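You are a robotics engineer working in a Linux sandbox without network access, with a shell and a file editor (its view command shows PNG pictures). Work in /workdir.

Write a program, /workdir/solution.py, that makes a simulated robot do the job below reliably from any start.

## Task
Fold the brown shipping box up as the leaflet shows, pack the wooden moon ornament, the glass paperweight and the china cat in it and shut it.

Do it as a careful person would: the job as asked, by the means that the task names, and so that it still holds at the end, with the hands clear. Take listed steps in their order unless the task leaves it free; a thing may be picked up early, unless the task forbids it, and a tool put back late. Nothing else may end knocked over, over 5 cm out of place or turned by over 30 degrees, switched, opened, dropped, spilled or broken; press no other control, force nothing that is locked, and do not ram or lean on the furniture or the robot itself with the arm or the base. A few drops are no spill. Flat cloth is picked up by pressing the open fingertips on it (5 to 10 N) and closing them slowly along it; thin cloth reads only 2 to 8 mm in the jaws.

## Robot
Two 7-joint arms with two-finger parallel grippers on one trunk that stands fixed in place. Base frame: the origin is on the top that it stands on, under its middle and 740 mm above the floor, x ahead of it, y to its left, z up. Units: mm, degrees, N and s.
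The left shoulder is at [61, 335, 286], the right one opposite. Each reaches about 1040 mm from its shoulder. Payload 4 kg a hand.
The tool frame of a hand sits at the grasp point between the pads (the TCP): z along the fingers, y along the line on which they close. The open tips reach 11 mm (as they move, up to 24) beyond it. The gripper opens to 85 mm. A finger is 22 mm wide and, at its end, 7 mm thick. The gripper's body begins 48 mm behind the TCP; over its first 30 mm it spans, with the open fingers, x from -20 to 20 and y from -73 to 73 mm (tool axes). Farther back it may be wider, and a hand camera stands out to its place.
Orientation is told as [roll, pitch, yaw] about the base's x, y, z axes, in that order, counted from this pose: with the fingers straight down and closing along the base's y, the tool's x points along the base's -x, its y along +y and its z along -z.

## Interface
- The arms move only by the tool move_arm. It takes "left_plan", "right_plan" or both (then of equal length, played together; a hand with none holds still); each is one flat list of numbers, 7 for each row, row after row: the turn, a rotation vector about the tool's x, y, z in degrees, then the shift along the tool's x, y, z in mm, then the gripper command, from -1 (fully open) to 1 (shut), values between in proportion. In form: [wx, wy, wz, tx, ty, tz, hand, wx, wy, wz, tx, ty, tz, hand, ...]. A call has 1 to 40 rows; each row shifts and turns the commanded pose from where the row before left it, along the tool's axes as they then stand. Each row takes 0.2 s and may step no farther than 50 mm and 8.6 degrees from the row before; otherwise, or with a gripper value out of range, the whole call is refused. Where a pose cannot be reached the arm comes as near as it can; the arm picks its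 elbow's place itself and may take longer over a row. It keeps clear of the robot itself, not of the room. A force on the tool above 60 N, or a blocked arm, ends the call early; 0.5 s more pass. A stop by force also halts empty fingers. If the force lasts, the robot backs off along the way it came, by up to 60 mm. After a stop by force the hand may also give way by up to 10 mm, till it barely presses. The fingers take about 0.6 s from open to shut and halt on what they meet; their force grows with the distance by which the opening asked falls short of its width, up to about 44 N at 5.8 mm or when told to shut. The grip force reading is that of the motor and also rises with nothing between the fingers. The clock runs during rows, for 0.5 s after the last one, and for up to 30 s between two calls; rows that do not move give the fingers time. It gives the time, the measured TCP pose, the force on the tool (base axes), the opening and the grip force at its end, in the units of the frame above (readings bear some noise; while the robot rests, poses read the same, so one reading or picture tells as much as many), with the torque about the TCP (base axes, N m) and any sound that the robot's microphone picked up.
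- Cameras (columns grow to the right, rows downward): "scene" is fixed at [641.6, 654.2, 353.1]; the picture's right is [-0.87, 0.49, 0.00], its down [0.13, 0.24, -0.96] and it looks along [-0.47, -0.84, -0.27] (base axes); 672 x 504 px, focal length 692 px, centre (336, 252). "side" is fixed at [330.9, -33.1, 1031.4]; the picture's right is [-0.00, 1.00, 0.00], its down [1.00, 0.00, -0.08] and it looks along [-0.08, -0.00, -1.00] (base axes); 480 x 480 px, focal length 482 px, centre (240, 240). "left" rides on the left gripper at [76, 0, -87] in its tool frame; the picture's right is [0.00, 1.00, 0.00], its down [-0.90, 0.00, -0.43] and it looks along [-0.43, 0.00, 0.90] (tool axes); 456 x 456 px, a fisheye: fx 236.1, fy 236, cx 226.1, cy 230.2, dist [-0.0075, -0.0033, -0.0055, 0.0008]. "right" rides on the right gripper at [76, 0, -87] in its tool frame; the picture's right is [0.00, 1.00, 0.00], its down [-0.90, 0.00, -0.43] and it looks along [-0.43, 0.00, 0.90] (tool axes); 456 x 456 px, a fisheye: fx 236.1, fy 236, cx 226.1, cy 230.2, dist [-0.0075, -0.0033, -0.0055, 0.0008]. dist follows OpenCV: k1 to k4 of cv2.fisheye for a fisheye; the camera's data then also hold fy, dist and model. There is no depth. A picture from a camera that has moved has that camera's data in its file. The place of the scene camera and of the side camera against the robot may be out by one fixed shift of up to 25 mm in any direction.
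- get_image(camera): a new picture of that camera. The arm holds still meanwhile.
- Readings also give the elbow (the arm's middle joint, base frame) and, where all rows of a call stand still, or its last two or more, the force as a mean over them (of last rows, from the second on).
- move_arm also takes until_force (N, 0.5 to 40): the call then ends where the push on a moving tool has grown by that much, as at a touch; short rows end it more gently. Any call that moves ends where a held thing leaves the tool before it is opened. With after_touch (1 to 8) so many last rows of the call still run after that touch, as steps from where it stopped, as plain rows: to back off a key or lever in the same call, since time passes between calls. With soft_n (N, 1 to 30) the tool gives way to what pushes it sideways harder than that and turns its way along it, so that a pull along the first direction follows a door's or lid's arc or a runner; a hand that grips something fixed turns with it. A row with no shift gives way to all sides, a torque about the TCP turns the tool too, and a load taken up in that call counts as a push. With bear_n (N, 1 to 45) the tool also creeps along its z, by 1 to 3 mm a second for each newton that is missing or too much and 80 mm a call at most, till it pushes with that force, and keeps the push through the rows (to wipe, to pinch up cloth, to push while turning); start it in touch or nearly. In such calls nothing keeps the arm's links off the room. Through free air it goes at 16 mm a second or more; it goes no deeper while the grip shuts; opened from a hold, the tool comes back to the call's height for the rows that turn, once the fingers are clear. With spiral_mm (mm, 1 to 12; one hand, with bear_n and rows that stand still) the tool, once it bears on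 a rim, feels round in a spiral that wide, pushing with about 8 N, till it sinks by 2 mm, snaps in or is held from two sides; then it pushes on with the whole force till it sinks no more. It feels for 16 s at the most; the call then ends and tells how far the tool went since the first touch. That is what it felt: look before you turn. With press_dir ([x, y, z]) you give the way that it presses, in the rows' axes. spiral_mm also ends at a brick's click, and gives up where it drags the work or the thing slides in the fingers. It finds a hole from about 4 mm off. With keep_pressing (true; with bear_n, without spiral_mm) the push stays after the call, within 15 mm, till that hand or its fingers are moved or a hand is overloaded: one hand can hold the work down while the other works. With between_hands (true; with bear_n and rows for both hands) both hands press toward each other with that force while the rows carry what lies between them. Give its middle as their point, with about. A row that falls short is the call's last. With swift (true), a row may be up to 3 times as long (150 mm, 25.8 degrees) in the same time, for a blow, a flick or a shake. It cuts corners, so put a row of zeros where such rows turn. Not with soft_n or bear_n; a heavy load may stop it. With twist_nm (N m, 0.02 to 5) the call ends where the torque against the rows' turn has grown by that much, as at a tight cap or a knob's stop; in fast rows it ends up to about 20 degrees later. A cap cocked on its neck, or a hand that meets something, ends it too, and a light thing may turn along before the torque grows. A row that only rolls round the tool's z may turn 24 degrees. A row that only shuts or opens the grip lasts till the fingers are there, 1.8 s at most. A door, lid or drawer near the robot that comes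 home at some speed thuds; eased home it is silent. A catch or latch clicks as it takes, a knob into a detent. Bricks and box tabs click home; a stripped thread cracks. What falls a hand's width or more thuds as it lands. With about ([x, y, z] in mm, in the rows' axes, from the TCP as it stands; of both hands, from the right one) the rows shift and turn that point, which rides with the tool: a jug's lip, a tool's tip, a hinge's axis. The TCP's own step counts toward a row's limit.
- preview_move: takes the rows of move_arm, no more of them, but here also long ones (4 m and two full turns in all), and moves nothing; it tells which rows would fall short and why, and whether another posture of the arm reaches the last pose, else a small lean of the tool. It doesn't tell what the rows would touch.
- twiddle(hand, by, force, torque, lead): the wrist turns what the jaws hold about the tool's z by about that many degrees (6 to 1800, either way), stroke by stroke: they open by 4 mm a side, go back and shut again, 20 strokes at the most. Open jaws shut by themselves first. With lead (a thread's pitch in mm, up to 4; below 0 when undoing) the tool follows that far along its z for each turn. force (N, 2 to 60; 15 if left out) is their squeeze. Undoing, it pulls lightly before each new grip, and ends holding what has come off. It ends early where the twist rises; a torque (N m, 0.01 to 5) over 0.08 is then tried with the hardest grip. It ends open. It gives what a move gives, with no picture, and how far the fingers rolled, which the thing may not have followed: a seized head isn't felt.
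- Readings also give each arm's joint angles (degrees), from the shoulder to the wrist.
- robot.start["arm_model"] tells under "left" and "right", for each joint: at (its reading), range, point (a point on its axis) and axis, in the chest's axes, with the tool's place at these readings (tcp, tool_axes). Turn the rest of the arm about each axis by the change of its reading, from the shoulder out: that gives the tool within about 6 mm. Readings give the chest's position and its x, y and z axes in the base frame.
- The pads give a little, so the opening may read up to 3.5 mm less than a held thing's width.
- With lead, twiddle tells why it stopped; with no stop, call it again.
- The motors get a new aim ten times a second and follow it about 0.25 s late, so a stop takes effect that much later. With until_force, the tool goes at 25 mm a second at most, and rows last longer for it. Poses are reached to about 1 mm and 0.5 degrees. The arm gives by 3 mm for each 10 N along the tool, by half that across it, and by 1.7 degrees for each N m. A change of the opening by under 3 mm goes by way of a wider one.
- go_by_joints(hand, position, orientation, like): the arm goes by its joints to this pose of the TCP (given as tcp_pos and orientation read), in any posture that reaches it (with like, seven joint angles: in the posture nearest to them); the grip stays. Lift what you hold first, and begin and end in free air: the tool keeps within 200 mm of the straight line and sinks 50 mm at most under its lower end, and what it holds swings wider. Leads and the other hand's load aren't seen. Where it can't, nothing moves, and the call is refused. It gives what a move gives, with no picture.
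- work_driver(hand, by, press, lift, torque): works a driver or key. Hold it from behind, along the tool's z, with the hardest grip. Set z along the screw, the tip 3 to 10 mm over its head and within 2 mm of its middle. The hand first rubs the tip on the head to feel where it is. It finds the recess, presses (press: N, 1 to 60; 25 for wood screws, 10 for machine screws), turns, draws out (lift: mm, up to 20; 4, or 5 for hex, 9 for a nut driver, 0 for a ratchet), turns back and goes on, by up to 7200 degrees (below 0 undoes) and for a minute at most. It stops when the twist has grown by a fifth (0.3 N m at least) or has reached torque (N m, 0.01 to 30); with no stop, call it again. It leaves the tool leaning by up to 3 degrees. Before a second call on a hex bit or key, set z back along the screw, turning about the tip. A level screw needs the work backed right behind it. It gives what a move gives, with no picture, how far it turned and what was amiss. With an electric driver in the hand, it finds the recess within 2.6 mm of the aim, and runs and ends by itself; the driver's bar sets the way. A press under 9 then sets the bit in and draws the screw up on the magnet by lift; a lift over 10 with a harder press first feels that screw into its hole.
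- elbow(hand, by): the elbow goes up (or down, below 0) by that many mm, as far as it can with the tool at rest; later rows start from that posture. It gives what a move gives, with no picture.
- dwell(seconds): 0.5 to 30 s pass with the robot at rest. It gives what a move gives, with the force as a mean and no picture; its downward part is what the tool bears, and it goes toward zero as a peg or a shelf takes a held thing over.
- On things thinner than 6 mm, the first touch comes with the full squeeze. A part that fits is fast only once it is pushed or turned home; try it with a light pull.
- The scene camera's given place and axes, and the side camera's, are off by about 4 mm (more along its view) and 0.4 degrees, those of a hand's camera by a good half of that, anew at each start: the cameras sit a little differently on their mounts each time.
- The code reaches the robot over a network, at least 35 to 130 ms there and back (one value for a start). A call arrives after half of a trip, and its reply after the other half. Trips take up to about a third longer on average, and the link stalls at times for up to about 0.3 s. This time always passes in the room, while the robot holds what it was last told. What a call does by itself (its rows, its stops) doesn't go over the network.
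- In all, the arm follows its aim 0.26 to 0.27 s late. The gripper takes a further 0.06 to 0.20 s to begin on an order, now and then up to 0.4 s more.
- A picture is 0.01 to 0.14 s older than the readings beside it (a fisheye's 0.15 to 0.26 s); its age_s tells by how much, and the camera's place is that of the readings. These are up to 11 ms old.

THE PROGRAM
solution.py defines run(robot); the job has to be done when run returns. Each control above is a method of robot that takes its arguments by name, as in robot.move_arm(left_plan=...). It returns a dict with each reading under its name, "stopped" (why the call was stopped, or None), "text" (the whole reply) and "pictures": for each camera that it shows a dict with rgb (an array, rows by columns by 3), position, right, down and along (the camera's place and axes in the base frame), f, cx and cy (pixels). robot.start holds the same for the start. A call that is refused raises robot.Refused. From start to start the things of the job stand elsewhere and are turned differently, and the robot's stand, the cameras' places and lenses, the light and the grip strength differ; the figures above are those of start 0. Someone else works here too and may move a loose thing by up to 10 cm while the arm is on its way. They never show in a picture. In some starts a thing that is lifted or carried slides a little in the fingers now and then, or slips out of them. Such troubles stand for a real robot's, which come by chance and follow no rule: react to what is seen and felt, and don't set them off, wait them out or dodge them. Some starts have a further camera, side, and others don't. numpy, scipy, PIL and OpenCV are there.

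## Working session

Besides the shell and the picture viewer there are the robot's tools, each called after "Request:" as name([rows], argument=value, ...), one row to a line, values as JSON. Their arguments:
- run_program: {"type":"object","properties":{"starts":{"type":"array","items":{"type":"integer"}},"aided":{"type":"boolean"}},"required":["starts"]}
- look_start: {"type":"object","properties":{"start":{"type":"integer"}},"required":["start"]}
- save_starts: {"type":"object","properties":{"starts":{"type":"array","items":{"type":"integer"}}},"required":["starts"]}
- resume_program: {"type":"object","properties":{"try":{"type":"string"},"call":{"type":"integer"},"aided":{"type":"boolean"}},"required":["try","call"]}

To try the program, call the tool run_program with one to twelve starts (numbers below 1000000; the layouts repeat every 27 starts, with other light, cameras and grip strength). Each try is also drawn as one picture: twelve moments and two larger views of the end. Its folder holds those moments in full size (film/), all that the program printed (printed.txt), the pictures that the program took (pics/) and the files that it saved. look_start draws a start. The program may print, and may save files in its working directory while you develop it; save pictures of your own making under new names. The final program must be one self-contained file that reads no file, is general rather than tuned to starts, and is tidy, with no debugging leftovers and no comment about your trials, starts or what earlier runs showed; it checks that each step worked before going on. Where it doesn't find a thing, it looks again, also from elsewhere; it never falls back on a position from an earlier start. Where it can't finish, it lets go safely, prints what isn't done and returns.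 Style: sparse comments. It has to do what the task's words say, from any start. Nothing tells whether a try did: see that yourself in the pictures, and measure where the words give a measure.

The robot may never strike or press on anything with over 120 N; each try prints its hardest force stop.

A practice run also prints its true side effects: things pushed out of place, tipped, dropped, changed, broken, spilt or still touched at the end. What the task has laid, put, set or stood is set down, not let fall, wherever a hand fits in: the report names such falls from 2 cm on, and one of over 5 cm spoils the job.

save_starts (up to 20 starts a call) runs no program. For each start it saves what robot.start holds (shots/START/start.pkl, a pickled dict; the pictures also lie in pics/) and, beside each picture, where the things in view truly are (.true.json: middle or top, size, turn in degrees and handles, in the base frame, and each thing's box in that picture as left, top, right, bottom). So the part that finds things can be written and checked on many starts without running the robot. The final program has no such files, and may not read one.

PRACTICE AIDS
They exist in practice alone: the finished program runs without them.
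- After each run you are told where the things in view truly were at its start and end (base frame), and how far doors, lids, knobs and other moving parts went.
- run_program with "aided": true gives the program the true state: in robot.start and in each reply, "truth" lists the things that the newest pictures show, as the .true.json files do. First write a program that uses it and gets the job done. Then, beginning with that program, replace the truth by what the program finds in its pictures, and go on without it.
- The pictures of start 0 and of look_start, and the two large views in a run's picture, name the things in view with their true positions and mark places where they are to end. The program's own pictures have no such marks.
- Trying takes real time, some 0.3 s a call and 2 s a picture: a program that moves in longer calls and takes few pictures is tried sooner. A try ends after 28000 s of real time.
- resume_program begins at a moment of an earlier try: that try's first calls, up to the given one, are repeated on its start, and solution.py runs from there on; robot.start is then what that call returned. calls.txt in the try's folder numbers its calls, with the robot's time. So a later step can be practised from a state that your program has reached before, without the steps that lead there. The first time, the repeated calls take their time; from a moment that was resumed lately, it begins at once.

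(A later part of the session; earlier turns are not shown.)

```bash
cd /workdir; cat src/c_sight.py src/d_room.py src/e_robot.py
```

```text
# Seeing

MOUNT_SPREAD = vec(2.5, 2.5, 3, .005, .005, .005, .01)


class Camera:
    """What is learnt about a hand camera: its true mount and lens scale, and the table's colour in it."""

    def __init__(self):
        self.mount = np.zeros(7)
        self.table = np.zeros(2)


class View:
    """A hand camera's picture as log colour ratios, with a mask of what isn't the robot itself."""

    def __init__(self, picture, camera, spheres):
        self.camera, self.lens, self.place = camera, picture, np.array(picture['position'], float)
        self.axes = np.array([picture[key] for key in ('right', 'down', 'along')], float)
        self.rgb = cv2.GaussianBlur(picture['rgb'].astype(np.float32), (0, 0), .8)
        logs = np.log(self.rgb + 4)
        self.colour = logs[..., :2] - logs[..., 1:]
        self.clear = self.without_robot(spheres)

    def without_robot(self, spheres):
        height, width = self.rgb.shape[:2]
        u, v = np.meshgrid(np.arange(0, width, 2) - self.lens['cx'], np.arange(0, height, 2) - self.lens['cy'])
        angle, around = np.hypot(u, v) / self.lens['f'], np.arctan2(v, u)
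        rays = np.dstack([np.sin(angle) * np.cos(around), np.sin(angle) * np.sin(around), np.cos(angle)]) @ self.axes
        offsets = spheres[:, :3] - self.place
        cones = np.sqrt(np.maximum(1 - (spheres[:, 3] / norm(offsets)) ** 2, 0))
        hidden = cv2.resize((rays @ unit(offsets).T > cones).any(2).astype(np.uint8), (width, height))
        light = self.rgb.max(2)
        patches = ndimage.label(light < min(62, .42 * np.percentile(light, 80)))[0]
        rim = np.unique(np.r_[patches[0], patches[-1], patches[:, 0], patches[:, -1]])
        hidden |= ndimage.binary_fill_holes(np.isin(patches, rim[rim > 0]) & (np.arange(height) > height / 2)[:, None])
        hidden |= np.isin(patches, rim[rim > 0])
        return cv2.dilate(hidden, np.ones((7, 7), np.uint8)) == 0

    def project(self, points, mount=None):
        mount = self.camera.mount if mount is None else mount
        q = (points - self.place) @ self.axes.T - mount[:3]
        q = q + np.cross(mount[3:6], q)
        radius = norm(q[..., :2]) + 1e-9
        angle = np.minimum(np.arctan2(radius, q[..., 2]), 1.5)
        bent = angle * np.polyval([*self.lens['dist'][::-1], 1], angle ** 2) * (1 + mount[6])
        scale = vec(self.lens['f'], self.lens['fy'])
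        return q[..., :2] * (bent / radius)[..., None] * scale + (self.lens['cx'] - .5, self.lens['cy'] - .5)

    @staticmethod
    def sample(image, pixels, order=0):
        return ndimage.map_coordinates(image.astype(np.float32), [pixels[..., 1], pixels[..., 0]], order=order)

    def fill(self, shapes):
        mask = np.zeros(self.clear.shape, np.uint8)
        for pixels in shapes:
            cv2.fillPoly(mask, [np.round(pixels * 16).astype(np.int32)], 1, shift=4)
        return mask

    def silhouette(self, box):
        return self.fill(self.project(outline) for outline in box.outlines().values())

    def tints(self, blur=0):
        """How much redder and how much yellower than the table each pixel is."""
        colour = cv2.GaussianBlur(self.colour, (0, 0), blur) if blur else self.colour
        return np.moveaxis(colour - self.camera.table, 2, 0)

    def card(self):
        red, yellow = self.tints()
        return (red > .055) & (red < .26) & (yellow > .045)

    @cached_property
    def evidence(self):
        """For each pixel, how it speaks for card being there, and for a cut edge being there."""
        sharpness = ndimage.gaussian_gradient_magnitude(np.log(self.rgb.mean(2) + 4), 1.2)
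        return self.clear * (1. * self.card() - (self.tints()[0] < .04)), self.clear * np.minimum(sharpness * 60 - 1, 3)

    def agreement(self, box):
        """How many pixels speak for the box having this shape."""
        edges = np.zeros(self.clear.shape, np.uint8)
        for outline in box.outlines().values():
            pixels = np.round(self.project(outline)).astype(np.int32)
            raised = np.minimum(outline[:, 2], np.roll(outline[:, 2], 1)) > 9
            cv2.polylines(edges, np.stack([pixels, np.roll(pixels, 1, 0)], 1)[raised], False, 1, 3)
        return (self.silhouette(box) * self.evidence[0] + edges * self.evidence[1]).sum()

    def bare_table(self):
        red, yellow = self.tints(1.5)
        smooth = ndimage.gaussian_gradient_magnitude(np.log(self.rgb.mean(2) + 4), 1.2) < .018
        return (np.abs(red) < .045) & (yellow - 1.2 * red > -.034) & (yellow < .13) & smooth


def plan_view(views, masks, points):
    """For each point, the number of views that show it in their mask and the number that show it at all."""
    hits, seen = np.zeros((2, *points.shape[:-1]))
    for view, mask in zip(views, masks):
        found = view.sample(view.clear * (1 + mask), view.project(points))
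        hits += found == 2
        seen += found > 0
    return hits, seen


def table_grid(cell, z):
    xs, ys = np.arange(-250, 700, cell), np.arange(-1000, 1001, cell)
    return np.stack(np.broadcast_arrays(xs[:, None], ys[None, :], float(z)), -1)


def find_box(views, shape, yaws=range(0, 360, 3)):
    """Where the box's plan matches the card-coloured part of the table best, and how well."""
    cell, half = 5, 70
    grid = table_grid(cell, 3)
    hits, seen = plan_view(views, [view.card() for view in views], grid)
    card = np.pad((2 * hits - seen) / np.maximum(seen, 1), half).astype(np.float32)
    best = (-1, None)
    for yaw in yaws:
        plan = np.zeros((2 * half + 1,) * 2, np.uint8)
        for outline in shape.moved((0, 0, yaw)).outlines().values():
            cv2.fillPoly(plan, [np.round(outline[:, 1::-1] / cell + half).astype(np.int32)], 1)
        pattern = 2. * plan - cv2.dilate(plan, np.ones((9, 9), np.uint8))
        match = cv2.matchTemplate(card, pattern.astype(np.float32), cv2.TM_CCORR) / np.abs(pattern).sum()
        i, j = np.unravel_index(match.argmax(), match.shape)
        if match[i, j] > best[0]:
            best = (match[i, j], shape.moved((*grid[i, j, :2], yaw)))
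    return best


def edge_points(box):
    """All edge points of the box, the directions of the edges there and the panels' normals."""
    parts = [(EDGES[name][0] @ axes.T + origin, EDGES[name][1] @ axes.T, np.tile(axes[:, 2], (len(EDGES[name][0]), 1)))
             for name, (axes, origin) in box.panels().items()]
    return [np.vstack(part) for part in zip(*parts)]


def match_edges(view, box, reach):
    """Pairs points of the box's expected silhouette with the nearest true ends of the card."""
    points, tangents, faces = edge_points(box)
    pixels, shape = view.project(points), view.silhouette(box)
    normals = unit(view.project(points + tangents) - pixels)[:, ::-1] * (1, -1)
    ahead, behind = (sum(view.sample(shape, pixels + s * k * normals) for k in (2.5, 4.5)) for s in (1, -1))
    normals *= np.where(ahead > behind, -1, 1)[:, None]
    face = np.sign(dot(view.project(points + faces) - pixels, normals)) * 1.5
    pixels = view.project(points + face[:, None] * faces)
    offsets = np.arange(-reach - 3, reach + 3.1, .5)
    line = pixels[:, None] + offsets[:, None] * normals[:, None]
    red, clear = view.sample(view.tints()[0], line, 1), view.sample(view.clear, line)
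    inside, outside = red[:, :-12], red[:, 12:]
    valid = (clear[:, :-12] * clear[:, 12:] > 0) & (inside > .055) & (inside < .26) & (outside < .055)
    drop = ndimage.uniform_filter1d(red[:, 3:-9] - red[:, 9:-3], 3, axis=1)
    best = (valid * drop * (1 - .4 * np.abs(offsets[6:-6]) / reach)).argmax(1)
    rows = np.arange(len(best))
    near = np.clip(best[:, None] + np.arange(-4, 5), 0, drop.shape[1] - 1)
    weights = np.maximum(drop[rows[:, None], near] - .4 * drop[rows, best, None], 1e-9)
    found = dot(weights, offsets[6:-6][near]) / weights.sum(1)
    expected = (np.abs(ahead - behind) == 2) & (clear[:, len(offsets) // 2 - 6::12][:, :2].min(1) > 0)
    use = np.flatnonzero(expected & valid[rows, best] & (drop[rows, best] > .03))
    return SimpleNamespace(use=use, face=face[use, None], normals=normals[use], expected=expected.sum(),
                           targets=(pixels + found[:, None] * normals)[use])


def fit_box(views, box, loose, calibrate=False, reaches=(22, 14, 8, 5, 4, 4)):
    """Fits the box's place, the creases in loose (name: spread) and, if asked, the cameras' mounts.

    Returns the box and the share of its expected silhouette that was found where the fit puts it.
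    """
    cameras = list({id(view.camera): view.camera for view in views}.values()) if calibrate else []
    split = 3 + len(loose)
    prior = np.r_[box.place, [box.angles[name] for name in loose], np.zeros(7 * len(cameras))]
    spread = np.r_[30, 30, 10, list(loose.values()), np.tile(MOUNT_SPREAD, len(cameras))]
    state = np.concatenate([prior[:split]] + [camera.mount for camera in cameras])

    def box_of(values):
        return Box(*values[:3], box.angles | dict(zip(loose, values[3:split])))

    def misses(values):
        points, _, faces = edge_points(box_of(values))
        mounts = {id(camera): values[split + 7 * k:][:7] for k, camera in enumerate(cameras)}
        return np.concatenate([
            dot(view.project(points[m.use] + m.face * faces[m.use], mounts.get(id(view.camera))) - m.targets, m.normals)
            for view, m in zip(views, matches)])

    for reach in reaches:
        matches = [match_edges(view, box_of(state), reach) for view in views]
        miss = misses(state)
        slopes = np.stack([(misses(state + step) - miss) * 100 for step in np.diag(spread) / 100], 1)
        change = np.zeros(len(state))
        for _ in range(4):
            weighted = slopes.T * (.1 / (1 + ((miss + slopes @ change) / (reach / 4)) ** 2))
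            change = -np.linalg.solve(weighted @ slopes + np.eye(len(state)), weighted @ miss + (state - prior) / spread)
        state = state + change * spread
        for k, camera in enumerate(cameras):
            camera.mount = state[split + 7 * k:][:7]
    found = (np.abs(misses(state)) < 2).sum()
    return box_of(state), found / max(60, sum(m.expected for m in matches))


def learn_table_colour(views, box=None):
    """Takes the table's colour from beside the box or, lacking one, from the pictures at large."""
    for camera in {view.camera for view in views}:
        samples = []
        for view in (view for view in views if view.camera is camera):
            region = view.clear
            if box:
                shape = view.silhouette(box)
                near, far = (cv2.dilate(shape, np.ones((size, size), np.uint8)) for size in (9, 41))
                region = region & (far > near)
            samples.append(cv2.GaussianBlur(view.colour, (0, 0), 1.5)[region])
        samples = np.vstack(samples)
        if box:
            beige = samples[:, 1] - 1.2 * samples[:, 0]
            samples = samples[beige > np.percentile(beige, 80) - .025]
        if len(samples) > 200:
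            camera.table = np.median(samples, 0) + (0, 0 if box else .03)


# The ornaments

def rounded(length, width, rings):
    return np.array([(*toward(angle, size) * (length / 2, width / 2), z) for z, size in rings for angle in range(0, 360, 20)])


def ornaments():
    """Their hulls, the turns after which they look alike, their colours against the table's and their spots in the box."""
    keys = 'name', 'width', 'hull', 'turns', 'red', 'yellow', 'slot'
    return [SimpleNamespace(**dict(zip(keys, values)), place=None, packed=False) for values in (
        ('wooden moon ornament', 48, vec(*product((-24, 24), (-24, 24), (0, 28))), 90, (.24, 1.2), (.1, .9), (-56, -14)),
        ('glass paperweight', 48, rounded(48, 48, ((0, 1), (10, 1), (22, .8), (30, .35))), 10, (-.7, -.06), (-1.5, -.24), (56, -14)),
        ('china cat', 40, rounded(55, 40, ((0, .75), (12, 1), (22, .7), (27, .3))), 180, (.045, .2), (-.07, .035), (0, 32)))]


def disc(radius):
    reach = np.arange(-int(radius), int(radius) + 1)
    return (np.hypot(*np.meshgrid(reach, reach)) <= radius).astype(np.uint8)


def coloured_like(view, ornament):
    red, yellow = view.tints(1)
    mask = (red > ornament.red[0]) & (red < ornament.red[1]) & (yellow > ornament.yellow[0]) & (yellow < ornament.yellow[1])
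    return cv2.morphologyEx(mask.astype(np.uint8), cv2.MORPH_OPEN, disc(1.5))


def find_ornament(views, ornament, box, allowed=None):
    """The lone patch that is most like the ornament in colour and size: how like, and where it is."""
    cell = 4
    grid = table_grid(cell, 16)
    hits, seen = plan_view(views, [coloured_like(view, ornament) for view in views], grid)
    plain, _ = plan_view(views, [view.bare_table() | (view.silhouette(box) > 0) for view in views], grid)

    def share(count, inner, outer):
        window = disc(outer / cell).astype(np.float32)
        if inner:
            window -= np.pad(disc(inner / cell), int(outer / cell) - int(inner / cell))
        total, whole = (cv2.filter2D(a.astype(np.float32), -1, window) for a in (count, seen))
        return total / np.maximum(whole, .8 * window.sum())

    score = share(hits, 0, ornament.width / 2) * (.5 + .5 * share(plain, 44, 60)) - share(hits, 36, 48)
    if allowed:
        score[~allowed(grid)] = 0
    i, j = np.unravel_index(score.argmax(), score.shape)
    return score[i, j], Frame(*grid[i, j, :2], 0)


def fit_ornament(views, ornament, place):
    """Refines an ornament's place and turn by its outline. Also returns the share of it that shows its colour."""
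    masks = [coloured_like(view, ornament) * view.clear for view in views]

    def overlap(state):
        hull = Frame(*state).point(ornament.hull)
        shapes = [view.fill([cv2.convexHull(view.project(hull).astype(np.float32))[:, 0]]) * view.clear for view in views]
        inside, area = sum(np.count_nonzero(a & b) for a, b in zip(shapes, masks)), sum(map(np.count_nonzero, shapes))
        return inside - .4 * area, inside / max(area, 100)

    state = vec(*place.origin[:2], place.yaw)
    for size in (8, 4, 2, 2, 1, 1):
        state = max((state + vec(x, y, 0) * size for x, y in product((0, -1, 1), repeat=2)), key=overlap)
        turns = range(0, ornament.turns, 10) if size > 2 else (0, -2 * size, 2 * size)
        state = max((state + vec(0, 0, angle) for angle in turns), key=overlap)
    return overlap(state)[1], Frame(*state)


# The room

def open_ground(view, box):
    """Where a picture shows the table or the flat blank, in patches too large to be gaps in print."""
    blank = cv2.dilate(view.silhouette(box), disc(6))
    patches = ndimage.label(cv2.morphologyEx(view.bare_table().astype(np.uint8) | blank, cv2.MORPH_OPEN, disc(4)))[0]
    return (patches > 0) & (np.bincount(patches.ravel())[patches] > 2500)


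class Room:
    """Where the table ends, and how far any point is from the things on it and from the robot's trunk.

    Until it is mapped, all the room counts as filled to the height of the tallest things.
    """
    CELL, TALLEST, REACH = 10, 270, 500

    def __init__(self):
        self.ground = table_grid(self.CELL, 0)
        self.axes = np.ix_(self.ground[:, 0, 0], self.ground[0, :, 1], np.arange(0., 700, self.CELL))
        self.trunk = self.distances(TRUNK)
        self.things = np.broadcast_to(self.axes[2] - self.TALLEST, self.trunk.shape)
        self.front = 0
        self.set_loose([])

    def distances(self, spheres):
        field = np.full([axis.size for axis in self.axes], 999, np.float32)
        for *centre, radius in spheres:
            squares = [np.float32(axis - c) ** 2 for axis, c in zip(self.axes, centre)]
            np.minimum(field, np.sqrt(sum(squares)) - np.float32(radius), field)
        return field

    def set_loose(self, spots):
        self.furniture = np.minimum(self.things, self.distances([(x, y, 8, 34) for x, y, _ in spots]))
        self.everything = np.minimum(self.furniture, self.trunk)

    def map(self, views, box, spots):
        """Whatever isn't bare table is a thing, as tall as no picture disproves."""
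        masks = [open_ground(view, box) for view in views]
        hits, seen = plan_view(views, masks, self.ground)
        bare = (hits > 0) & (hits >= .4 * seen)
        feet = [(vec(20, 0), 105), (vec(-60, 0), 80)] + [(shoulder, 105) for shoulder in SHOULDERS.values()]
        for place, radius in [(spot, 60) for spot in spots] + feet:
            bare |= norm(self.ground[..., :2] - place[:2]) < radius
        specks = ndimage.label(~bare)[0]
        bare |= np.bincount(specks.ravel())[specks] < 14
        patches = ndimage.label(cv2.morphologyEx(bare.astype(np.uint8), cv2.MORPH_OPEN, disc(2)))[0]
        bare = patches == np.bincount(patches[patches > 0]).argmax()
        xs, ys, zs = (axis.ravel() for axis in self.axes)
        fronts = np.where(bare, xs[:, None], 0).max(0)[np.abs(ys) < 380]
        self.front = max(np.median(fronts), np.percentile(fronts, 80) - 30) + self.CELL / 2

        blocked, levels = ~bare & (xs < self.front - 35)[:, None], zs[zs <= self.TALLEST]
        clear, _ = plan_view(views, masks, self.ground[blocked][:, None] + levels[:, None] * UP)
        solid, top = np.full((2, *bare.shape), -1.)
        solid[blocked] = np.where(clear.cumsum(1) <= (clear[:, :1] > 0), levels, 0).max(1)
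        top[blocked] = np.where(clear == 0, levels, 0).max(1)
        heights = np.maximum(solid, ndimage.grey_opening(top, 7))
        heights[:, ~bare.any(0)] = np.inf
        if self.front > self.REACH:
            heights[xs > self.front + self.CELL] = np.inf
        self.things = ndimage.distance_transform_edt(zs > heights[..., None]).astype(np.float32) * self.CELL
        self.set_loose(spots)

    def distance(self, points, field=None):
        index = np.moveaxis((points - self.ground[0, 0]) / self.CELL, -1, 0)
        return ndimage.map_coordinates(self.everything if field is None else field, index, order=1, mode='nearest')

    def margin(self, side, p, axes, gap):
        """How much room an arm has at these poses, and its spheres there."""
        centres, radii, slack = arm_at(side, p, axes, gap)
        return np.minimum((self.distance(centres) - radii).min(-1), slack), centres, radii
# Moving and feeling

def shortfalls(reply):
    """The rows that a reply says fall short, and by how much (a degree counts as 2 mm)."""
    found = re.findall(r'row (\d+):[^()]*?short by ([\d.]+) mm and ([\d.]+) degrees', reply['text'])
    return [(int(row), max(float(mm), 2 * float(degrees))) for row, mm, degrees in found]


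class Arm:
    """One arm's readings, and the pose and opening that it was last told."""

    def __init__(self, name, side, reply):
        self.name, self.side, self.camera = name, side, Camera()
        self.read(reply)
        self.aim, self.opening = self.pose, min(self.gap, WIDE)
        self.pressing = self.carrying = False

    def read(self, reply):
        def reading(key):
            return np.array(reply[f'{self.name}_{key}'], float)

        axes = Rotation.from_euler('xyz', reading('orientation'), degrees=True).as_matrix() * (-1, 1, -1)
        self.pose, self.elbow, self.gap = (reading('tcp_pos'), axes), reading('elbow'), float(reading('finger_gap'))
        self.force = reading('mean force' if f'{self.name}_mean force' in reply else 'contact_force')

    @property
    def lag(self):
        return self.pose[0] - self.aim[0]

    def spheres(self):
        return arm_at(self.side, *self.pose, self.gap, self.elbow)[:2]

    def rows(self, path):
        rows = []
        for (p, axes), (q, turned) in zip([self.aim] + path, path):
            rows += [*twist(axes, turned), *(axes.T @ (q - p)), 1 - 2 * self.opening / WIDE]
        return [float(value) for value in rows]


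class Hands:
    """The robot's controls, in terms of poses in the base frame."""

    def __init__(self, robot):
        self.robot, self.clicks = robot, 0
        self.arms = {1: Arm('left', 1, robot.start), -1: Arm('right', -1, robot.start)}

    def call(self, control, **arguments):
        try:
            reply = getattr(self.robot, control)(**arguments)
        except self.robot.Refused as refusal:
            raise Trouble(f'a call was refused ({refusal})') from refusal
        if 'left_tcp_pos' in reply:
            for arm in self.arms.values():
                arm.read(reply)
        self.clicks += sum(line.count('click') for line in reply['text'].split('\n') if line.startswith('heard'))
        return reply

    def play(self, paths, rest=2, **options):
        """Plays the arms' paths together. Returns whether a touch that was asked for ended them."""
        count = max(map(len, paths.values())) + rest
        paths = {arm: path + path[-1:] * (count - len(path)) for arm, path in paths.items()}
        reply = self.call('move_arm', **{arm.name + '_plan': arm.rows(path[:40]) for arm, path in paths.items()}, **options)
        stop, short = reply['stopped'], shortfalls(reply)
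        for arm, path in paths.items():
            arm.aim = arm.pose if stop or short else path[:40][-1]
        if stop and 'changed by as much' in stop:
            return True
        if stop and ('held thing left' not in stop or any(arm.carrying for arm in paths)):
            raise Trouble(stop)
        if any(miss > 12 for _, miss in short):
            raise Trouble('a pose was out of reach')
        done = int(re.search(r'row (\d+)', stop)[1]) if stop else min((row for row, _ in short), default=40)
        return done < count and self.play({arm: between(arm.aim, path[done:]) for arm, path in paths.items()}, 0, **options)

    def move(self, arm, *poses, step=45, spin=8, **options):
        return self.play({arm: between(arm.aim, poses, step, spin)}, **options)

    def dwell(self, seconds):
        self.call('dwell', seconds=seconds)

    def grip(self, arm, opening):
        arm.opening = opening
        self.play({arm: [arm.aim]}, rest=3)

    def touch(self, arm, pose, above=9, below=7, force=3):
        """Lowers the hand onto what is expected at pose. Returns how far above that it touched."""
        self.move(arm, shifted(pose, (above + 14) * UP), shifted(pose, above * UP), step=30, rest=1)
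        if not self.move(arm, shifted(pose, -below * UP), step=3, until_force=force):
            raise Trouble('the hand felt nothing where it should have')
        return arm.pose[0][2] - pose[0][2]

    def press(self, arm, force, path=None):
        """Bears down, along a path if one is given, and keeps the push."""
        arm.pressing = True
        self.play({arm: path or [arm.aim] * 2}, bear_n=force, keep_pressing=True,
                  press_dir=[float(value) for value in -arm.aim[1][2]])

    def lift(self, arm, height):
        if arm.pressing:
            self.move(arm, shifted(arm.aim, 40 * UP), step=20)
            arm.aim, arm.pressing = arm.pose, False
        if tip_of(arm.aim)[2] < height - 1:
            self.move(arm, raised_to(arm.aim, height), step=35)

    def reaches(self, paths):
        """Whether the robot's own check lets the arms follow these paths."""
        count = max(map(len, paths.values()))
        picks = np.linspace(0, count - 1, min(count, 40)).round().astype(int)
        plans = {arm.name + '_plan': arm.rows([path[min(k, len(path) - 1)] for k in picks]) for arm, path in paths.items()}
        return all(miss < 8 for _, miss in shortfalls(self.call('preview_move', **plans)))

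    def raise_elbow(self, arm):
        top = arm_at(arm.side, *arm.pose, 0)[0][-3]
        if norm(top - arm.elbow) > 60 and top[2] - arm.elbow[2] > 6:
            self.call('elbow', hand=arm.name, by=min(200, top[2] - arm.elbow[2] + 10))
            arm.aim = arm.pose

    def look(self, *arms):
        views = []
        for arm in arms or self.arms.values():
            picture = self.call('get_image', camera=arm.name)['pictures'][arm.name]
            own, other = (np.column_stack(self.arms[side].spheres()) for side in (arm.side, -arm.side))
            views.append(View(picture, arm.camera, np.vstack([TRUNK, other, own[[0, 5, -2, -1]]])))
        return views
```

```bash
cd /workdir; cat src/f_plan.py src/h_job.py
```

```text
# Planning

AMPLE, FAIR, LEAST = 20, 6, -9
BEYOND_FINGERS = np.r_[2:5, 7:17]


def styles(**choices):
    """All combinations of the choices, each of which maps its values to what they cost."""
    return [SimpleNamespace(**dict(zip(choices, values)), cost=sum(choices[key][v] for key, v in zip(choices, values)))
            for values in product(*choices.values())]


def leans(*sizes):
    return {(0, 0): 0} | {tuple(toward(angle, size)): size * size / 200 for size in sizes for angle in range(0, 360, 45)}


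def tilts(*sizes):
    return {0: 0} | {sign * size: size * size / 90 for size in sizes for sign in (1, -1)}


def any_yaw(spacing):
    return dict.fromkeys(range(0, 360, spacing), 0)


class Role:
    """The ways that one hand may take its part in a step, each as key poses in the box's frame."""

    def __init__(self, ways, path, card=(), gap=0, with_box=True, bears=False):
        p, axes = stacked([stacked(path(way)) for way in ways])
        centres, radii = hand_at(p, axes, gap)
        near = np.arange(len(radii)) if bears else BEYOND_FINGERS
        clear = np.full(len(ways), 99.)
        if len(card):
            clear = (cKDTree(card).query(centres[..., near, :])[0] - radii[near]).min((1, 2)) + 16
        keep = np.flatnonzero(clear > min(14, clear.max() - 4))
        self.ways, self.p, self.axes = [ways[k] for k in keep], p[keep], axes[keep]
        self.gap, self.with_box, self.bears, self.limits = gap, with_box, bears, {1: AMPLE, -1: AMPLE}
        self.costs = np.array([way.cost for way in self.ways]) + np.maximum(AMPLE - clear[keep], 0) / 4

    def rate(self, side, box, room, arm=None):
        """Each way's margin, cost and spheres with this arm."""
        p, axes = (box.point(self.p), box.axes @ self.axes) if self.with_box else (self.p, self.axes)
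        margins, centres, radii = room.margin(side, p, axes, self.gap)
        costs = self.costs
        if self.bears:
            margins = np.minimum(margins, room.front - 20 - tip_of((p, axes))[..., 0])
        if arm:
            costs = costs + norm(p[:, 0] - arm.aim[0]) / 300 + np.linalg.norm(axes[:, 0] - arm.aim[1], axis=(1, 2)) / 3
        return SimpleNamespace(margins=np.minimum(margins.min(1), self.limits[side]), costs=costs, centres=centres, radii=radii)


def parking(side):
    return [reach_to((x, side * y, 330), side * yaw) for x, y, yaw in
            ((370, 200, -60), (340, 290, -45), (370, 420, -45), (130, 660, 0), (470, 260, -90))]


PARKED = {side: Role(styles(spot=dict(enumerate([0, 0, 1, 2, 2]))), lambda way: [parking(side)[way.spot]], with_box=False)
          for side in (1, -1)}


def arrange(step, box, room, arms=None):
    """The best choice of arms and ways for a step with the box where it is."""
    best = SimpleNamespace(score=-999, margin=-999)
    for side in (1, -1):
        work = step.work.rate(side, box, room, arms and arms[side])
        if (work.margins - work.costs).max() < max(best.score, -45):
            best.score = max(best.score, min(-45, work.margins.max()) - 20)
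            continue
        role = step.help or PARKED[-side]
        helper = role.rate(-side, box, room, arms and arms[-side])
        margins = np.minimum(np.minimum(work.margins[:, None], helper.margins), step.hands_apart)
        costs = work.costs[:, None] + helper.costs
        order = np.argsort(costs - margins, axis=None)[:96]
        for batch in np.array_split(order, max(1, len(order) // 8)):
            w, h = np.unravel_index(batch, costs.shape)
            if (margins - costs)[w[0], h[0]] <= best.score:
                break
            gaps = apart(work.centres[w][:, :, None], work.radii, helper.centres[h][:, None], helper.radii).min((1, 2))
            least = np.minimum(margins[w, h], gaps)
            k = (least - costs[w, h]).argmax()
            if least[k] - costs[w[k], h[k]] > best.score:
                best = SimpleNamespace(score=least[k] - costs[w[k], h[k]], margin=least[k], side=side,
                                       work=step.work.ways[w[k]], help=role.ways[h[k]])
    return best


def setting(step, box, room):
    """How much room the card itself has for a step, and how well the table bears it."""
    clear = room.distance(box.point(step.swept)).min(initial=99) + 8
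    return min(clear, room.front - box.point(step.footing)[:, 0].max())


def prospect(step, box, room):
    margin = setting(step, box, room)
    return margin - 20 if margin < LEAST else min(margin, arrange(step, box, room).score)


class Slides:
    """The places to which the box can slide, and the ways there. Only by a standing wall can it be turned."""
    CELL = vec(20, 20, 10)

    def __init__(self, box, room):
        own = box.moved((0, 0, 0))
        self.box, self.room = box, room
        self.outline, self.standing = np.vstack(list(own.outlines().values()))[::2], own.raised()[::2]
        self.free = vec(1, 1, len(self.standing) > 0)
        cells = vec(*product(range(-20, 21), range(-36, 37), range(-18, 19) if self.free[2] else (0,)))
        places = box.place + cells[norm(cells).argsort()] * self.CELL
        places = np.vstack([box.place, places[1:][(np.abs(places[1:, :2] - (200, 0)) < (220, 400)).all(1)]])
        gaps = np.concatenate([self.gaps(part) for part in np.array_split(places, 20)])
        self.gap = gaps[0]
        keep = self.enough(places, gaps)
        self.places, self.tree = places[keep], cKDTree(places[keep] / self.CELL)
        links = self.tree.sparse_distance_matrix(self.tree, 1.8, output_type='coo_matrix')
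        links.data *= 1 + np.maximum(24 - gaps[keep][links.col], 0) / 12
        self.lengths, self.previous = dijkstra(links, indices=0, return_predecessors=True)

    def gaps(self, places):
        axes, origins = np.swapaxes(turn(UP, places[:, 2]), 1, 2), (places * (1, 1, 0))[:, None]
        return np.min([self.room.distance(origins + self.outline @ axes, self.room.furniture).min(1),
                       self.room.distance(origins + self.standing @ axes, self.room.trunk).min(1, initial=99),
                       2 * (self.room.front - 60 - places[:, 0])], 0)

    def enough(self, places, gaps):
        return gaps >= np.minimum(11, self.gap - 2 + 3 * norm((places - self.box.place) / self.CELL))

    def nearest(self, place):
        return self.tree.query(place / self.CELL)[1]

    def way_to(self, place):
        way, k = [self.box.place + (place - self.box.place) * self.free], self.nearest(place)
        while (k := self.previous[k]) > 0:
            way.append(self.places[k])
        return np.array([self.box.place, *reversed(way)]) if self.lengths[self.nearest(place)] < np.inf else None

    def targets(self, groups):
        """Places, best first: good for one of the next steps, and for many after it."""
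        values, firsts = {}, {}

        def rate(places):
            places = np.array([place for place in places if tuple(place) not in values]).reshape(-1, 3)
            for place in places[self.enough(places, self.gaps(places))] if len(places) else ():
                there, length = Frame(*place), self.lengths[self.nearest(place)]
                if length < np.inf and abs(place[1]) < 400:
                    scores = (score for group in groups for score in sorted((prospect(step, there, self.room) for step in group), reverse=True))
                    least = firsts[tuple(place)] = next(scores)
                    value = 5 * min(least, 14) - length
                    while least > 0:
                        least = min(least, next(scores, 0))
                        value += np.clip(least, 0, 14)
                    values[tuple(place)] = value
            return sorted(values, key=values.get, reverse=True)

        reached = np.flatnonzero(self.lengths < np.inf)
        order = reached[np.argsort(np.random.default_rng(0).random(len(reached)) * (self.lengths[reached] + 6))]
        for count in (500, 2000):
            ranked = rate(self.places[order[:count]])
            for seeds, size in ((5, 1), (4, 1), (3, 1), (2, .5), (1, .5), (1, .3)):
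                ranked = rate([seed + move * self.CELL * self.free * size for seed in ranked[:seeds] for move in np.r_[np.eye(3), -np.eye(3)]])
            if firsts[ranked[0]] > 0:
                break
        return [(vec(*place), firsts[place]) for place in ranked]


def as_state(side, pose):
    """A pose as fingertip position, yaw and lean, with the yaw counted the way the wrist can turn."""
    yaw, lean = yaw_and_lean(pose[1])
    outward = bearing(pose[0] - WRIST * pose[1][:, 2] - SHOULDERS[side])
    return np.r_[tip_of(pose), outward + wrap(yaw - outward), lean]


def as_poses(states):
    axes = down(states[..., 3], states[..., 4:])
    return states[..., :3] - axes @ TIP, axes


def route(side, start, goal, gap, room, card, other, load=False):
    """A free way for one arm, as poses at short steps, or None. A load is kept low."""
    a, b = as_state(side, start), as_state(side, goal)
    floor, tree = min(a[2], b[2]), cKDTree(card) if len(card) else None
    pace = vec(45, 45, 40, 8, 8, 8)

    def rate(ways):
        states = (ways[:, :-1, None] + np.linspace(0, 1, 11)[:, None] * np.diff(ways, axis=1)[:, :, None]).reshape(len(ways), -1, 6)
        p, axes = as_poses(states)
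        margins, centres, radii = room.margin(side, p, axes, gap)
        margins = np.minimum(margins, apart(centres, radii, *other))
        if load:
            centres, radii = np.concatenate([p[:, :, None], centres], 2), np.r_[26, radii]
            margins = np.minimum(margins, room.distance(p) - 30)
        if tree:
            margins = np.minimum(margins, (tree.query(centres[:, :, :17], distance_upper_bound=90)[0] - radii[:17]).min(-1))
        from_ends = [margins[:, k, None] - 1 + norm((states - end) / pace) * 6 for k, end in ((0, a), (-1, b))]
        wanted = np.minimum(np.minimum(*from_ends), 14 if load else 22)
        lack = np.maximum(wanted - margins, 0)
        rows = (np.abs(np.diff(ways, axis=1)) / pace).max(-1).sum(1)
        fit = (margins > np.minimum(wanted, 8) - 4).all(1)
        return rows + 2 * lack.max(1) + 3 * lack.mean(1) + 100 * ~fit + load * states[..., 2].mean(1) / 3, fit

    ways = []
    for height, bulge in product((0, 70, 130, 200, 270, 340), (None, 270, 340, 420)):
        first, last = (np.r_[end[:2], max(end[2], height), end[3:]] for end in (a, b))
        middle = (first + last) / 2
        if bulge:
            headings = [bearing(end[:3] - SHOULDERS[side]) for end in (a, b)]
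            middle[:2] = SHOULDERS[side][:2] + toward(np.mean(headings), bulge)
        ways.append([a, first, middle, last, b])
    ways, chance = np.array(ways), np.random.default_rng(0)
    costs, fit = rate(ways)
    for attempt in range(14):
        order = costs.argsort()[:6]
        ways, costs, fit = ways[order], costs[order], fit[order]
        if fit[0] and attempt >= (5 if load else 0):
            break
        tried = np.repeat(ways, 12, 0)
        tried[:, 1:-1] += chance.normal(size=(len(tried), 3, 6)) * pace * chance.uniform(.1, 1.5, (len(tried), 3, 1)) * (1, 1, 1, 2, .8, .8)
        tried[:, 1:-1, 2], tried[..., 4:] = np.maximum(tried[:, 1:-1, 2], floor), np.clip(tried[..., 4:], -50, 50)
        ways, (costs, fit) = np.vstack([ways, tried]), (np.r_[old, new] for old, new in zip((costs, fit), rate(tried)))
    if not fit[costs.argmin()]:
        return None
    way = ways[costs.argmin()]
    states = [np.linspace(u, v, int((np.abs(v - u) / pace).max()) + 2)[1:] for u, v in zip(way, way[1:]) if norm(v - u) > 1]
    return between(start, list(zip(*as_poses(np.vstack(states))))) if states else [goal]
class Slide(Step):
    """Slides the box through these places: by a standing wall, or else by pressing on the flat blank."""

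    def __init__(self, box, places):
        self.box, self.places = box, places
        walls = {(s * (99 + 35 * cosd(box.angles['side' + tag])), y): abs(y) / 30 for s, tag in ((1, '+'), (-1, '-'))
                 for y in (0, 35, -35) if 68 < box.angles['side' + tag] < 112}
        if box.angles['inner'] > 80:
            walls |= {(x, -73): abs(x) / 40 for x in (0, 50, -50)}
        self.pinch, self.gap = bool(walls), 28 if walls else WIDE
        ways = styles(spot=walls or {(0, 0): .5, (0, 50): 0, (0, -50): 1, (0, 190): 3},
                      turn=any_yaw(180 if walls else 90), lean=tilts(15, 30, 42))
        self.work = Role(ways, self.path, gap=self.gap, with_box=False, bears=not walls)

    def poses(self, way, places):
        yaw = way.turn + 90 * (self.pinch and way.spot[1] != -73)
        z, end = (30 + abs(way.lean) / 7, TIP) if self.pinch else (3 + abs(way.lean) / 5.5, OPEN_TIP)
        pose = reach_to((*way.spot, z), yaw, toward(yaw, way.lean), end=end)
        return [Frame(*place).pose(pose) for place in places]

    def path(self, way):
        poses = self.poses(way, [*self.places[:-1:2], self.places[-1]])
        return [raised_to(poses[0], HOVER), *poses, raised_to(poses[-1], HOVER)]

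    def motion(self, job, arm, way):
        start, *path = self.poses(way, [job.box.place, *self.places[1:]])
        if self.pinch:
            job.move(arm, raised_to(start, 62), step=25, rest=1)
            if job.move(arm, start, step=5, until_force=5):
                raise Trouble('a finger came down on the wall')
            job.grip(arm, 0)
            if arm.gap > 1:
                job.move(arm, *path, step=15, spin=5.1)
                job.box = job.box.moved(self.places[-1])
            job.grip(arm, self.gap)
        else:
            job.touch(arm, start)
            job.press(arm, 7)
            job.press(arm, 7, between(arm.aim, [shifted(arm.aim, pose[0] - start[0]) for pose in path], 15))
            job.box = job.box.moved((*self.places[-1, :2], job.box.yaw))


# The job

class Job(Hands):
    """Keeps track of the room, the box and the ornaments, and sees the steps through."""

    def __init__(self, robot):
        super().__init__(robot)
        self.room, self.box, self.ornaments, self.views = Room(), None, ornaments(), []

    def note(self, *a, **k):
        pass

    def travel(self, goals):
        """Takes the hands to these poses by free ways, parking them first if they are in each other's way."""
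        legs = [(arm, pose) for arm, pose in goals.items() if norm(pose[0] - arm.aim[0]) + norm(twist(pose[1], arm.aim[1])) > 2]
        if not legs:
            return
        idle = [arm for arm in self.arms.values() if not arm.pressing and not arm.carrying]
        asides = [[(arm, spot)] for arm in idle for spot in parking(arm.side)]
        asides += [[(arm, parking(arm.side)[k]) for arm in arms] for k in (1, 0, 2) for arms in (idle, idle[::-1])]
        orders = [legs, legs[::-1]][:len(legs)] + [aside + sorted(goals.items(), key=lambda leg: leg[0] is aside[0][0]) for aside in asides if aside]
        for order in orders:
            paths = self.routes(order, len(goals) == 2)
            if paths and self.follow(paths):
                for arm in goals:
                    self.raise_elbow(arm)
                return
        raise Trouble('there is no free way for the hands')

    def routes(self, legs, paired):
        """The paths for these moves, one after another. Hands that are meant to work together may end up close."""
        poses, spheres = {arm: arm.aim for arm in self.arms.values()}, {arm: arm.spheres() for arm in self.arms.values()}
        card, paths = self.box.raised() if self.box else (), []
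        for k, (arm, pose) in enumerate(legs, 1):
            gap, other = arm.gap if arm.carrying else max(arm.opening, arm.gap), spheres[self.arms[-arm.side]]
            margin, *there = self.room.margin(arm.side, *pose, gap)
            if margin < LEAST - 6 or apart(*there, *other) < (LEAST - 6 if paired and k == len(legs) else 12):
                return None
            paths.append((arm, route(arm.side, poses[arm], pose, gap, self.room, card, other, arm.carrying)))
            if not paths[-1][1]:
                return None
            poses[arm], spheres[arm] = pose, there
        return paths

    def follow(self, paths):
        """Plays the paths, two of them at once where the arms stay well apart. Returns whether it could begin."""
        if len(paths) == 2 and paths[0][0] is not paths[1][0]:
            count = max(len(path) for _, path in paths)
            spheres = [arm_at(arm.side, *stacked(path + path[-1:] * (count - len(path))), max(arm.gap, arm.opening))[:2] for arm, path in paths]
            if apart(*spheres[0], *spheres[1]).min() > 22 and self.reaches(dict(paths)):
                self.play(dict(paths))
                return True
        for k, (arm, path) in enumerate(paths):
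            if not self.reaches({arm: path}):
                for each in self.arms.values():
                    self.raise_elbow(each)
                if not self.reaches({arm: path}):
                    if k:
                        raise Trouble('an arm cannot follow its way')
                    return False
            self.play({arm: between(arm.aim, path)}, rest=2 * (k == len(paths) - 1))
        return True

    def hold(self, arm, pose, force):
        """Presses the box down and sees where that has left it."""
        if abs(self.touch(arm, self.box.pose(pose), above=12) - 1) > 8:
            raise Trouble('the holding hand met something unexpected')
        self.press(arm, force)
        if self.locate(self.look()) > 25:
            raise Trouble('the box has shifted')

    def put_down(self, arm):
        """Lowers whatever a hand still holds till it stands, and opens."""
        if arm.carrying and arm.gap > 25:
            self.move(arm, shifted(arm.aim, (2 - tip_of(arm.aim)[2]) * UP), step=5, until_force=3)
        arm.carrying = False
        self.grip(arm, max(60, min(arm.gap + 14, WIDE)))

    def lookouts(self):
        """Views from further out along the table, one after another."""
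        lid_side = 1 if cosd(self.box.yaw) > 0 else -1
        for side, spot in product((lid_side, -lid_side), (2, 3)):
            yield from self.views_from(self.arms[side], parking(side)[spot])

    def views_from(self, arm, pose):
        if self.room.margin(arm.side, *pose, arm.gap)[0] > 25:
            try:
                self.travel({arm: pose})
            except Trouble:
                return
            yield self.look(arm)

    def survey(self):
        """Finds the blank and the ornaments, learns the cameras' mounts from the blank and maps the room."""
        for arm in self.arms.values():
            arm.opening = 0
        self.play({arm: between(arm.aim, [raised_to(arm.aim, 330)]) for arm in self.arms.values()})
        views, match = [], 0
        for k, (x, y, yaw) in enumerate(((370, 200, 0), (330, 150, -90), (300, 110, -170), (430, 150, -130), (380, 290, -130))):
            if k < 3 or match < .55:
                self.travel({arm: reach_to((x, y * side, 330), yaw * side) for side, arm in self.arms.items()})
                views += self.look()
            if k >= 2 and match < .55:
                learn_table_colour(views[2:])
                match, self.box = find_box(views, Box(0, 0, 0))
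        if match < .4:
            raise Trouble('the flat box is nowhere in sight')
        learn_table_colour(views, self.box)
        self.box = fit_box(views, self.box, {}, calibrate=True)[0]
        self.take_stock(views)
        side = 1 if cosd(self.box.yaw) > 0 else -1
        for x, y, yaw in ((370, 420, -90), (130, 660, 0)):
            views += next(self.views_from(self.arms[side], reach_to((x, y * side, 330), yaw * side)), [])
        self.box = fit_box(views, self.box, {}, calibrate=True, reaches=(5, 4))[0]
        self.take_stock(views)

    def take_stock(self, views):
        for ornament in self.ornaments:
            match, place = find_ornament(views, ornament, self.box, self.off_the_card)
            ornament.place = fit_ornament(views, ornament, place)[1] if match > .25 else None
        self.room.map(views, self.box, [ornament.place.origin for ornament in self.ornaments if ornament.place])

    def off_the_card(self, points):
        return np.abs((self.box.local(points)[..., :2] - (0, 65)) / (130, 230)).max(-1) > 1

    def update_room(self, but=None):
        self.room.set_loose([ornament.place.origin for ornament in self.ornaments
                             if ornament.place and not ornament.packed and ornament is not but])

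    def sight(self, ornament, views):
        """Updates an ornament's place from views that should show it; it may have been moved or dropped."""
        last = ornament.place
        share, ornament.place = fit_ornament(views, ornament, last)
        if share < .55:
            match, place = find_ornament(views, ornament, self.box, lambda points: norm(points - last.origin) < 170)
            share, ornament.place = fit_ornament(views, ornament, place) if match > .2 else (0, None)
        self.note('sight', name=ornament.name, share=share, place=ornament.place)
        if share < .4:
            ornament.place = None
        return ornament.place

    def search(self, ornament):
        side = 1 if cosd(self.box.yaw) > 0 else -1
        arm = self.arms[side]
        for x, y, yaw in ((330, 150, -90), (300, 110, -170), (370, 420, -90), (130, 660, 0), (370, 420, 170)):
            for views in self.views_from(arm, reach_to((x, y * side, 330), yaw * side)):
                match, place = find_ornament(views, ornament, self.box)
                if match > .4:
                    ornament.place = fit_ornament(views, ornament, place)[1]
                    return ornament.place
        raise Trouble(f'the {ornament.name} is nowhere in sight')

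    def locate(self, views, far=False):
        """Fits the box to new views. Returns how far it is from where it was thought to be."""
        before, self.views = self.box, views
        loose = {name: 5 for name, angle in before.angles.items() if abs(angle) > 3}
        box, share = fit_box(views, before, loose)
        if share < .5 or far:
            other, better = fit_box(views, find_box(views, before, before.yaw + np.arange(-36, 37, 3))[1], loose)
            box, share = (other, better) if better > share + .05 else (box, share)
        self.note('locate', box=box, share=share)
        if share < .25:
            raise Trouble('the box is not where it was')
        self.box = box
        return norm((box.place - before.place) * (1, 1, 2))

    def choose(self, options):
        """Which of these sets of crease angles the last views agree with best. The box takes it on."""
        scores = [sum(view.agreement(self.box.folded(angles)) for view in self.views)
                  - sum(abs(angle - self.box.angles[name]) for name, angle in angles.items()) for angles in options]
        self.note('choose', scores=np.array(scores) - max(scores))
        self.box = self.box.folded(options[np.argmax(scores)])
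        self.locate(self.views)
        return np.argmax(scores)

    def measure(self, panel, angles):
        self.choose([{panel: angle} for angle in (self.box.angles[panel], *angles)])
        return self.box.angles[panel]

    def begin(self, plan, starts, opening):
        worker, helper = self.arms[plan.side], self.arms[-plan.side]
        worker.opening, helper.opening = opening, 0
        self.travel({helper: starts[1] or parking(-plan.side)[plan.help.spot], worker: starts[0]})
        return self.locate(self.look()) < 15

    def lift_hands(self, first):
        for side in (first, -first):
            self.lift(self.arms[side], HOVER)

    def slide_toward(self, place):
        """Slides the box as far toward a place as one hand can take it in one go."""
        way = Slides(self.box, self.room).way_to(place)
        counts = () if way is None else sorted({max(2, round(len(way) * share)) for share in (1, .8, .6, .4, .2, 0)}, reverse=True)
        legs = [Slide(self.box, way[:count]) for count in counts]
        for wanted in (8, LEAST):
            for slide in legs:
                plan = arrange(slide, self.box, self.room, self.arms)
                if plan.margin > wanted:
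                    self.note('slide', place=place, stop=slide.places[-1], plan=plan)
                    if self.begin(plan, (slide.path(plan.work)[0], None), slide.gap):
                        slide.motion(self, self.arms[plan.side], plan.work)
                        self.lift(self.arms[plan.side], HOVER + 50)
                        self.locate(self.look(), far=True)
                    return True
        return False

    def make_room(self, groups):
        """Picks the next step, sliding the box to a better place first if it needs one."""
        def score(step):
            return prospect(step, self.box, self.room)

        for step in sum(groups, []):
            step.consider(self)
        now = max(map(score, groups[0]))
        for place, promise in Slides(self.box, self.room).targets(groups)[:4] if now < FAIR else ():
            self.note('place', place=place, promise=promise, now=now, step=groups[0][0].name)
            slides = 0
            while slides < 7 and promise > now + 2 and self.slide_toward(place):
                slides += 1
                off = norm((place - self.box.place) * (1, 1, 2 * (len(self.box.raised()) > 0)))
                if off < 6 or off < 25 and max(map(score, groups[0])) > min(FAIR, promise - 2):
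                    break
            if slides:
                break
        return max(groups[0], key=score)

    def work_through(self, groups):
        """Does the groups of steps in their order, taking each step off once it is done."""
        while groups:
            failures = 0
            while groups[0]:
                try:
                    step = self.make_room(groups)
                    if step.attempt(self):
                        groups[0].remove(step)
                        continue
                except Trouble as trouble:
                    print(f'Before {groups[0][0].name}: {trouble}.')
                    self.recover()
                failures += 1
                if failures > 4:
                    raise Trouble('repeated tries failed')
            groups.pop(0)

    def withdraw(self):
        for arm in self.arms.values():
            if arm.carrying or arm.gap > arm.opening + 1:
                self.put_down(arm)
        self.lift_hands(1 if self.arms[-1].pressing else -1)
        self.travel({arm: reach_to((330, 170 * side, 330), -100 * side) for side, arm in self.arms.items()})

    def recover(self):
        try:
            self.withdraw()
            self.locate(self.look(), far=True)
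        except Trouble as trouble:
            print(f'While looking again: {trouble}.')


def run(robot):
    job, groups = Job(robot), None
    try:
        job.survey()
        groups = all_steps(job.ornaments)
        job.work_through(groups)
        print('The box is folded, packed and shut.')
    except Trouble as trouble:
        left = ', '.join(step.name for group in groups for step in group) if groups else 'the whole job'
        print(f'Stopped, as {trouble}. Not done: {left}.')
    try:
        job.withdraw()
    except Trouble as trouble:
        print(f'The hands could not be drawn back, as {trouble}.')
```

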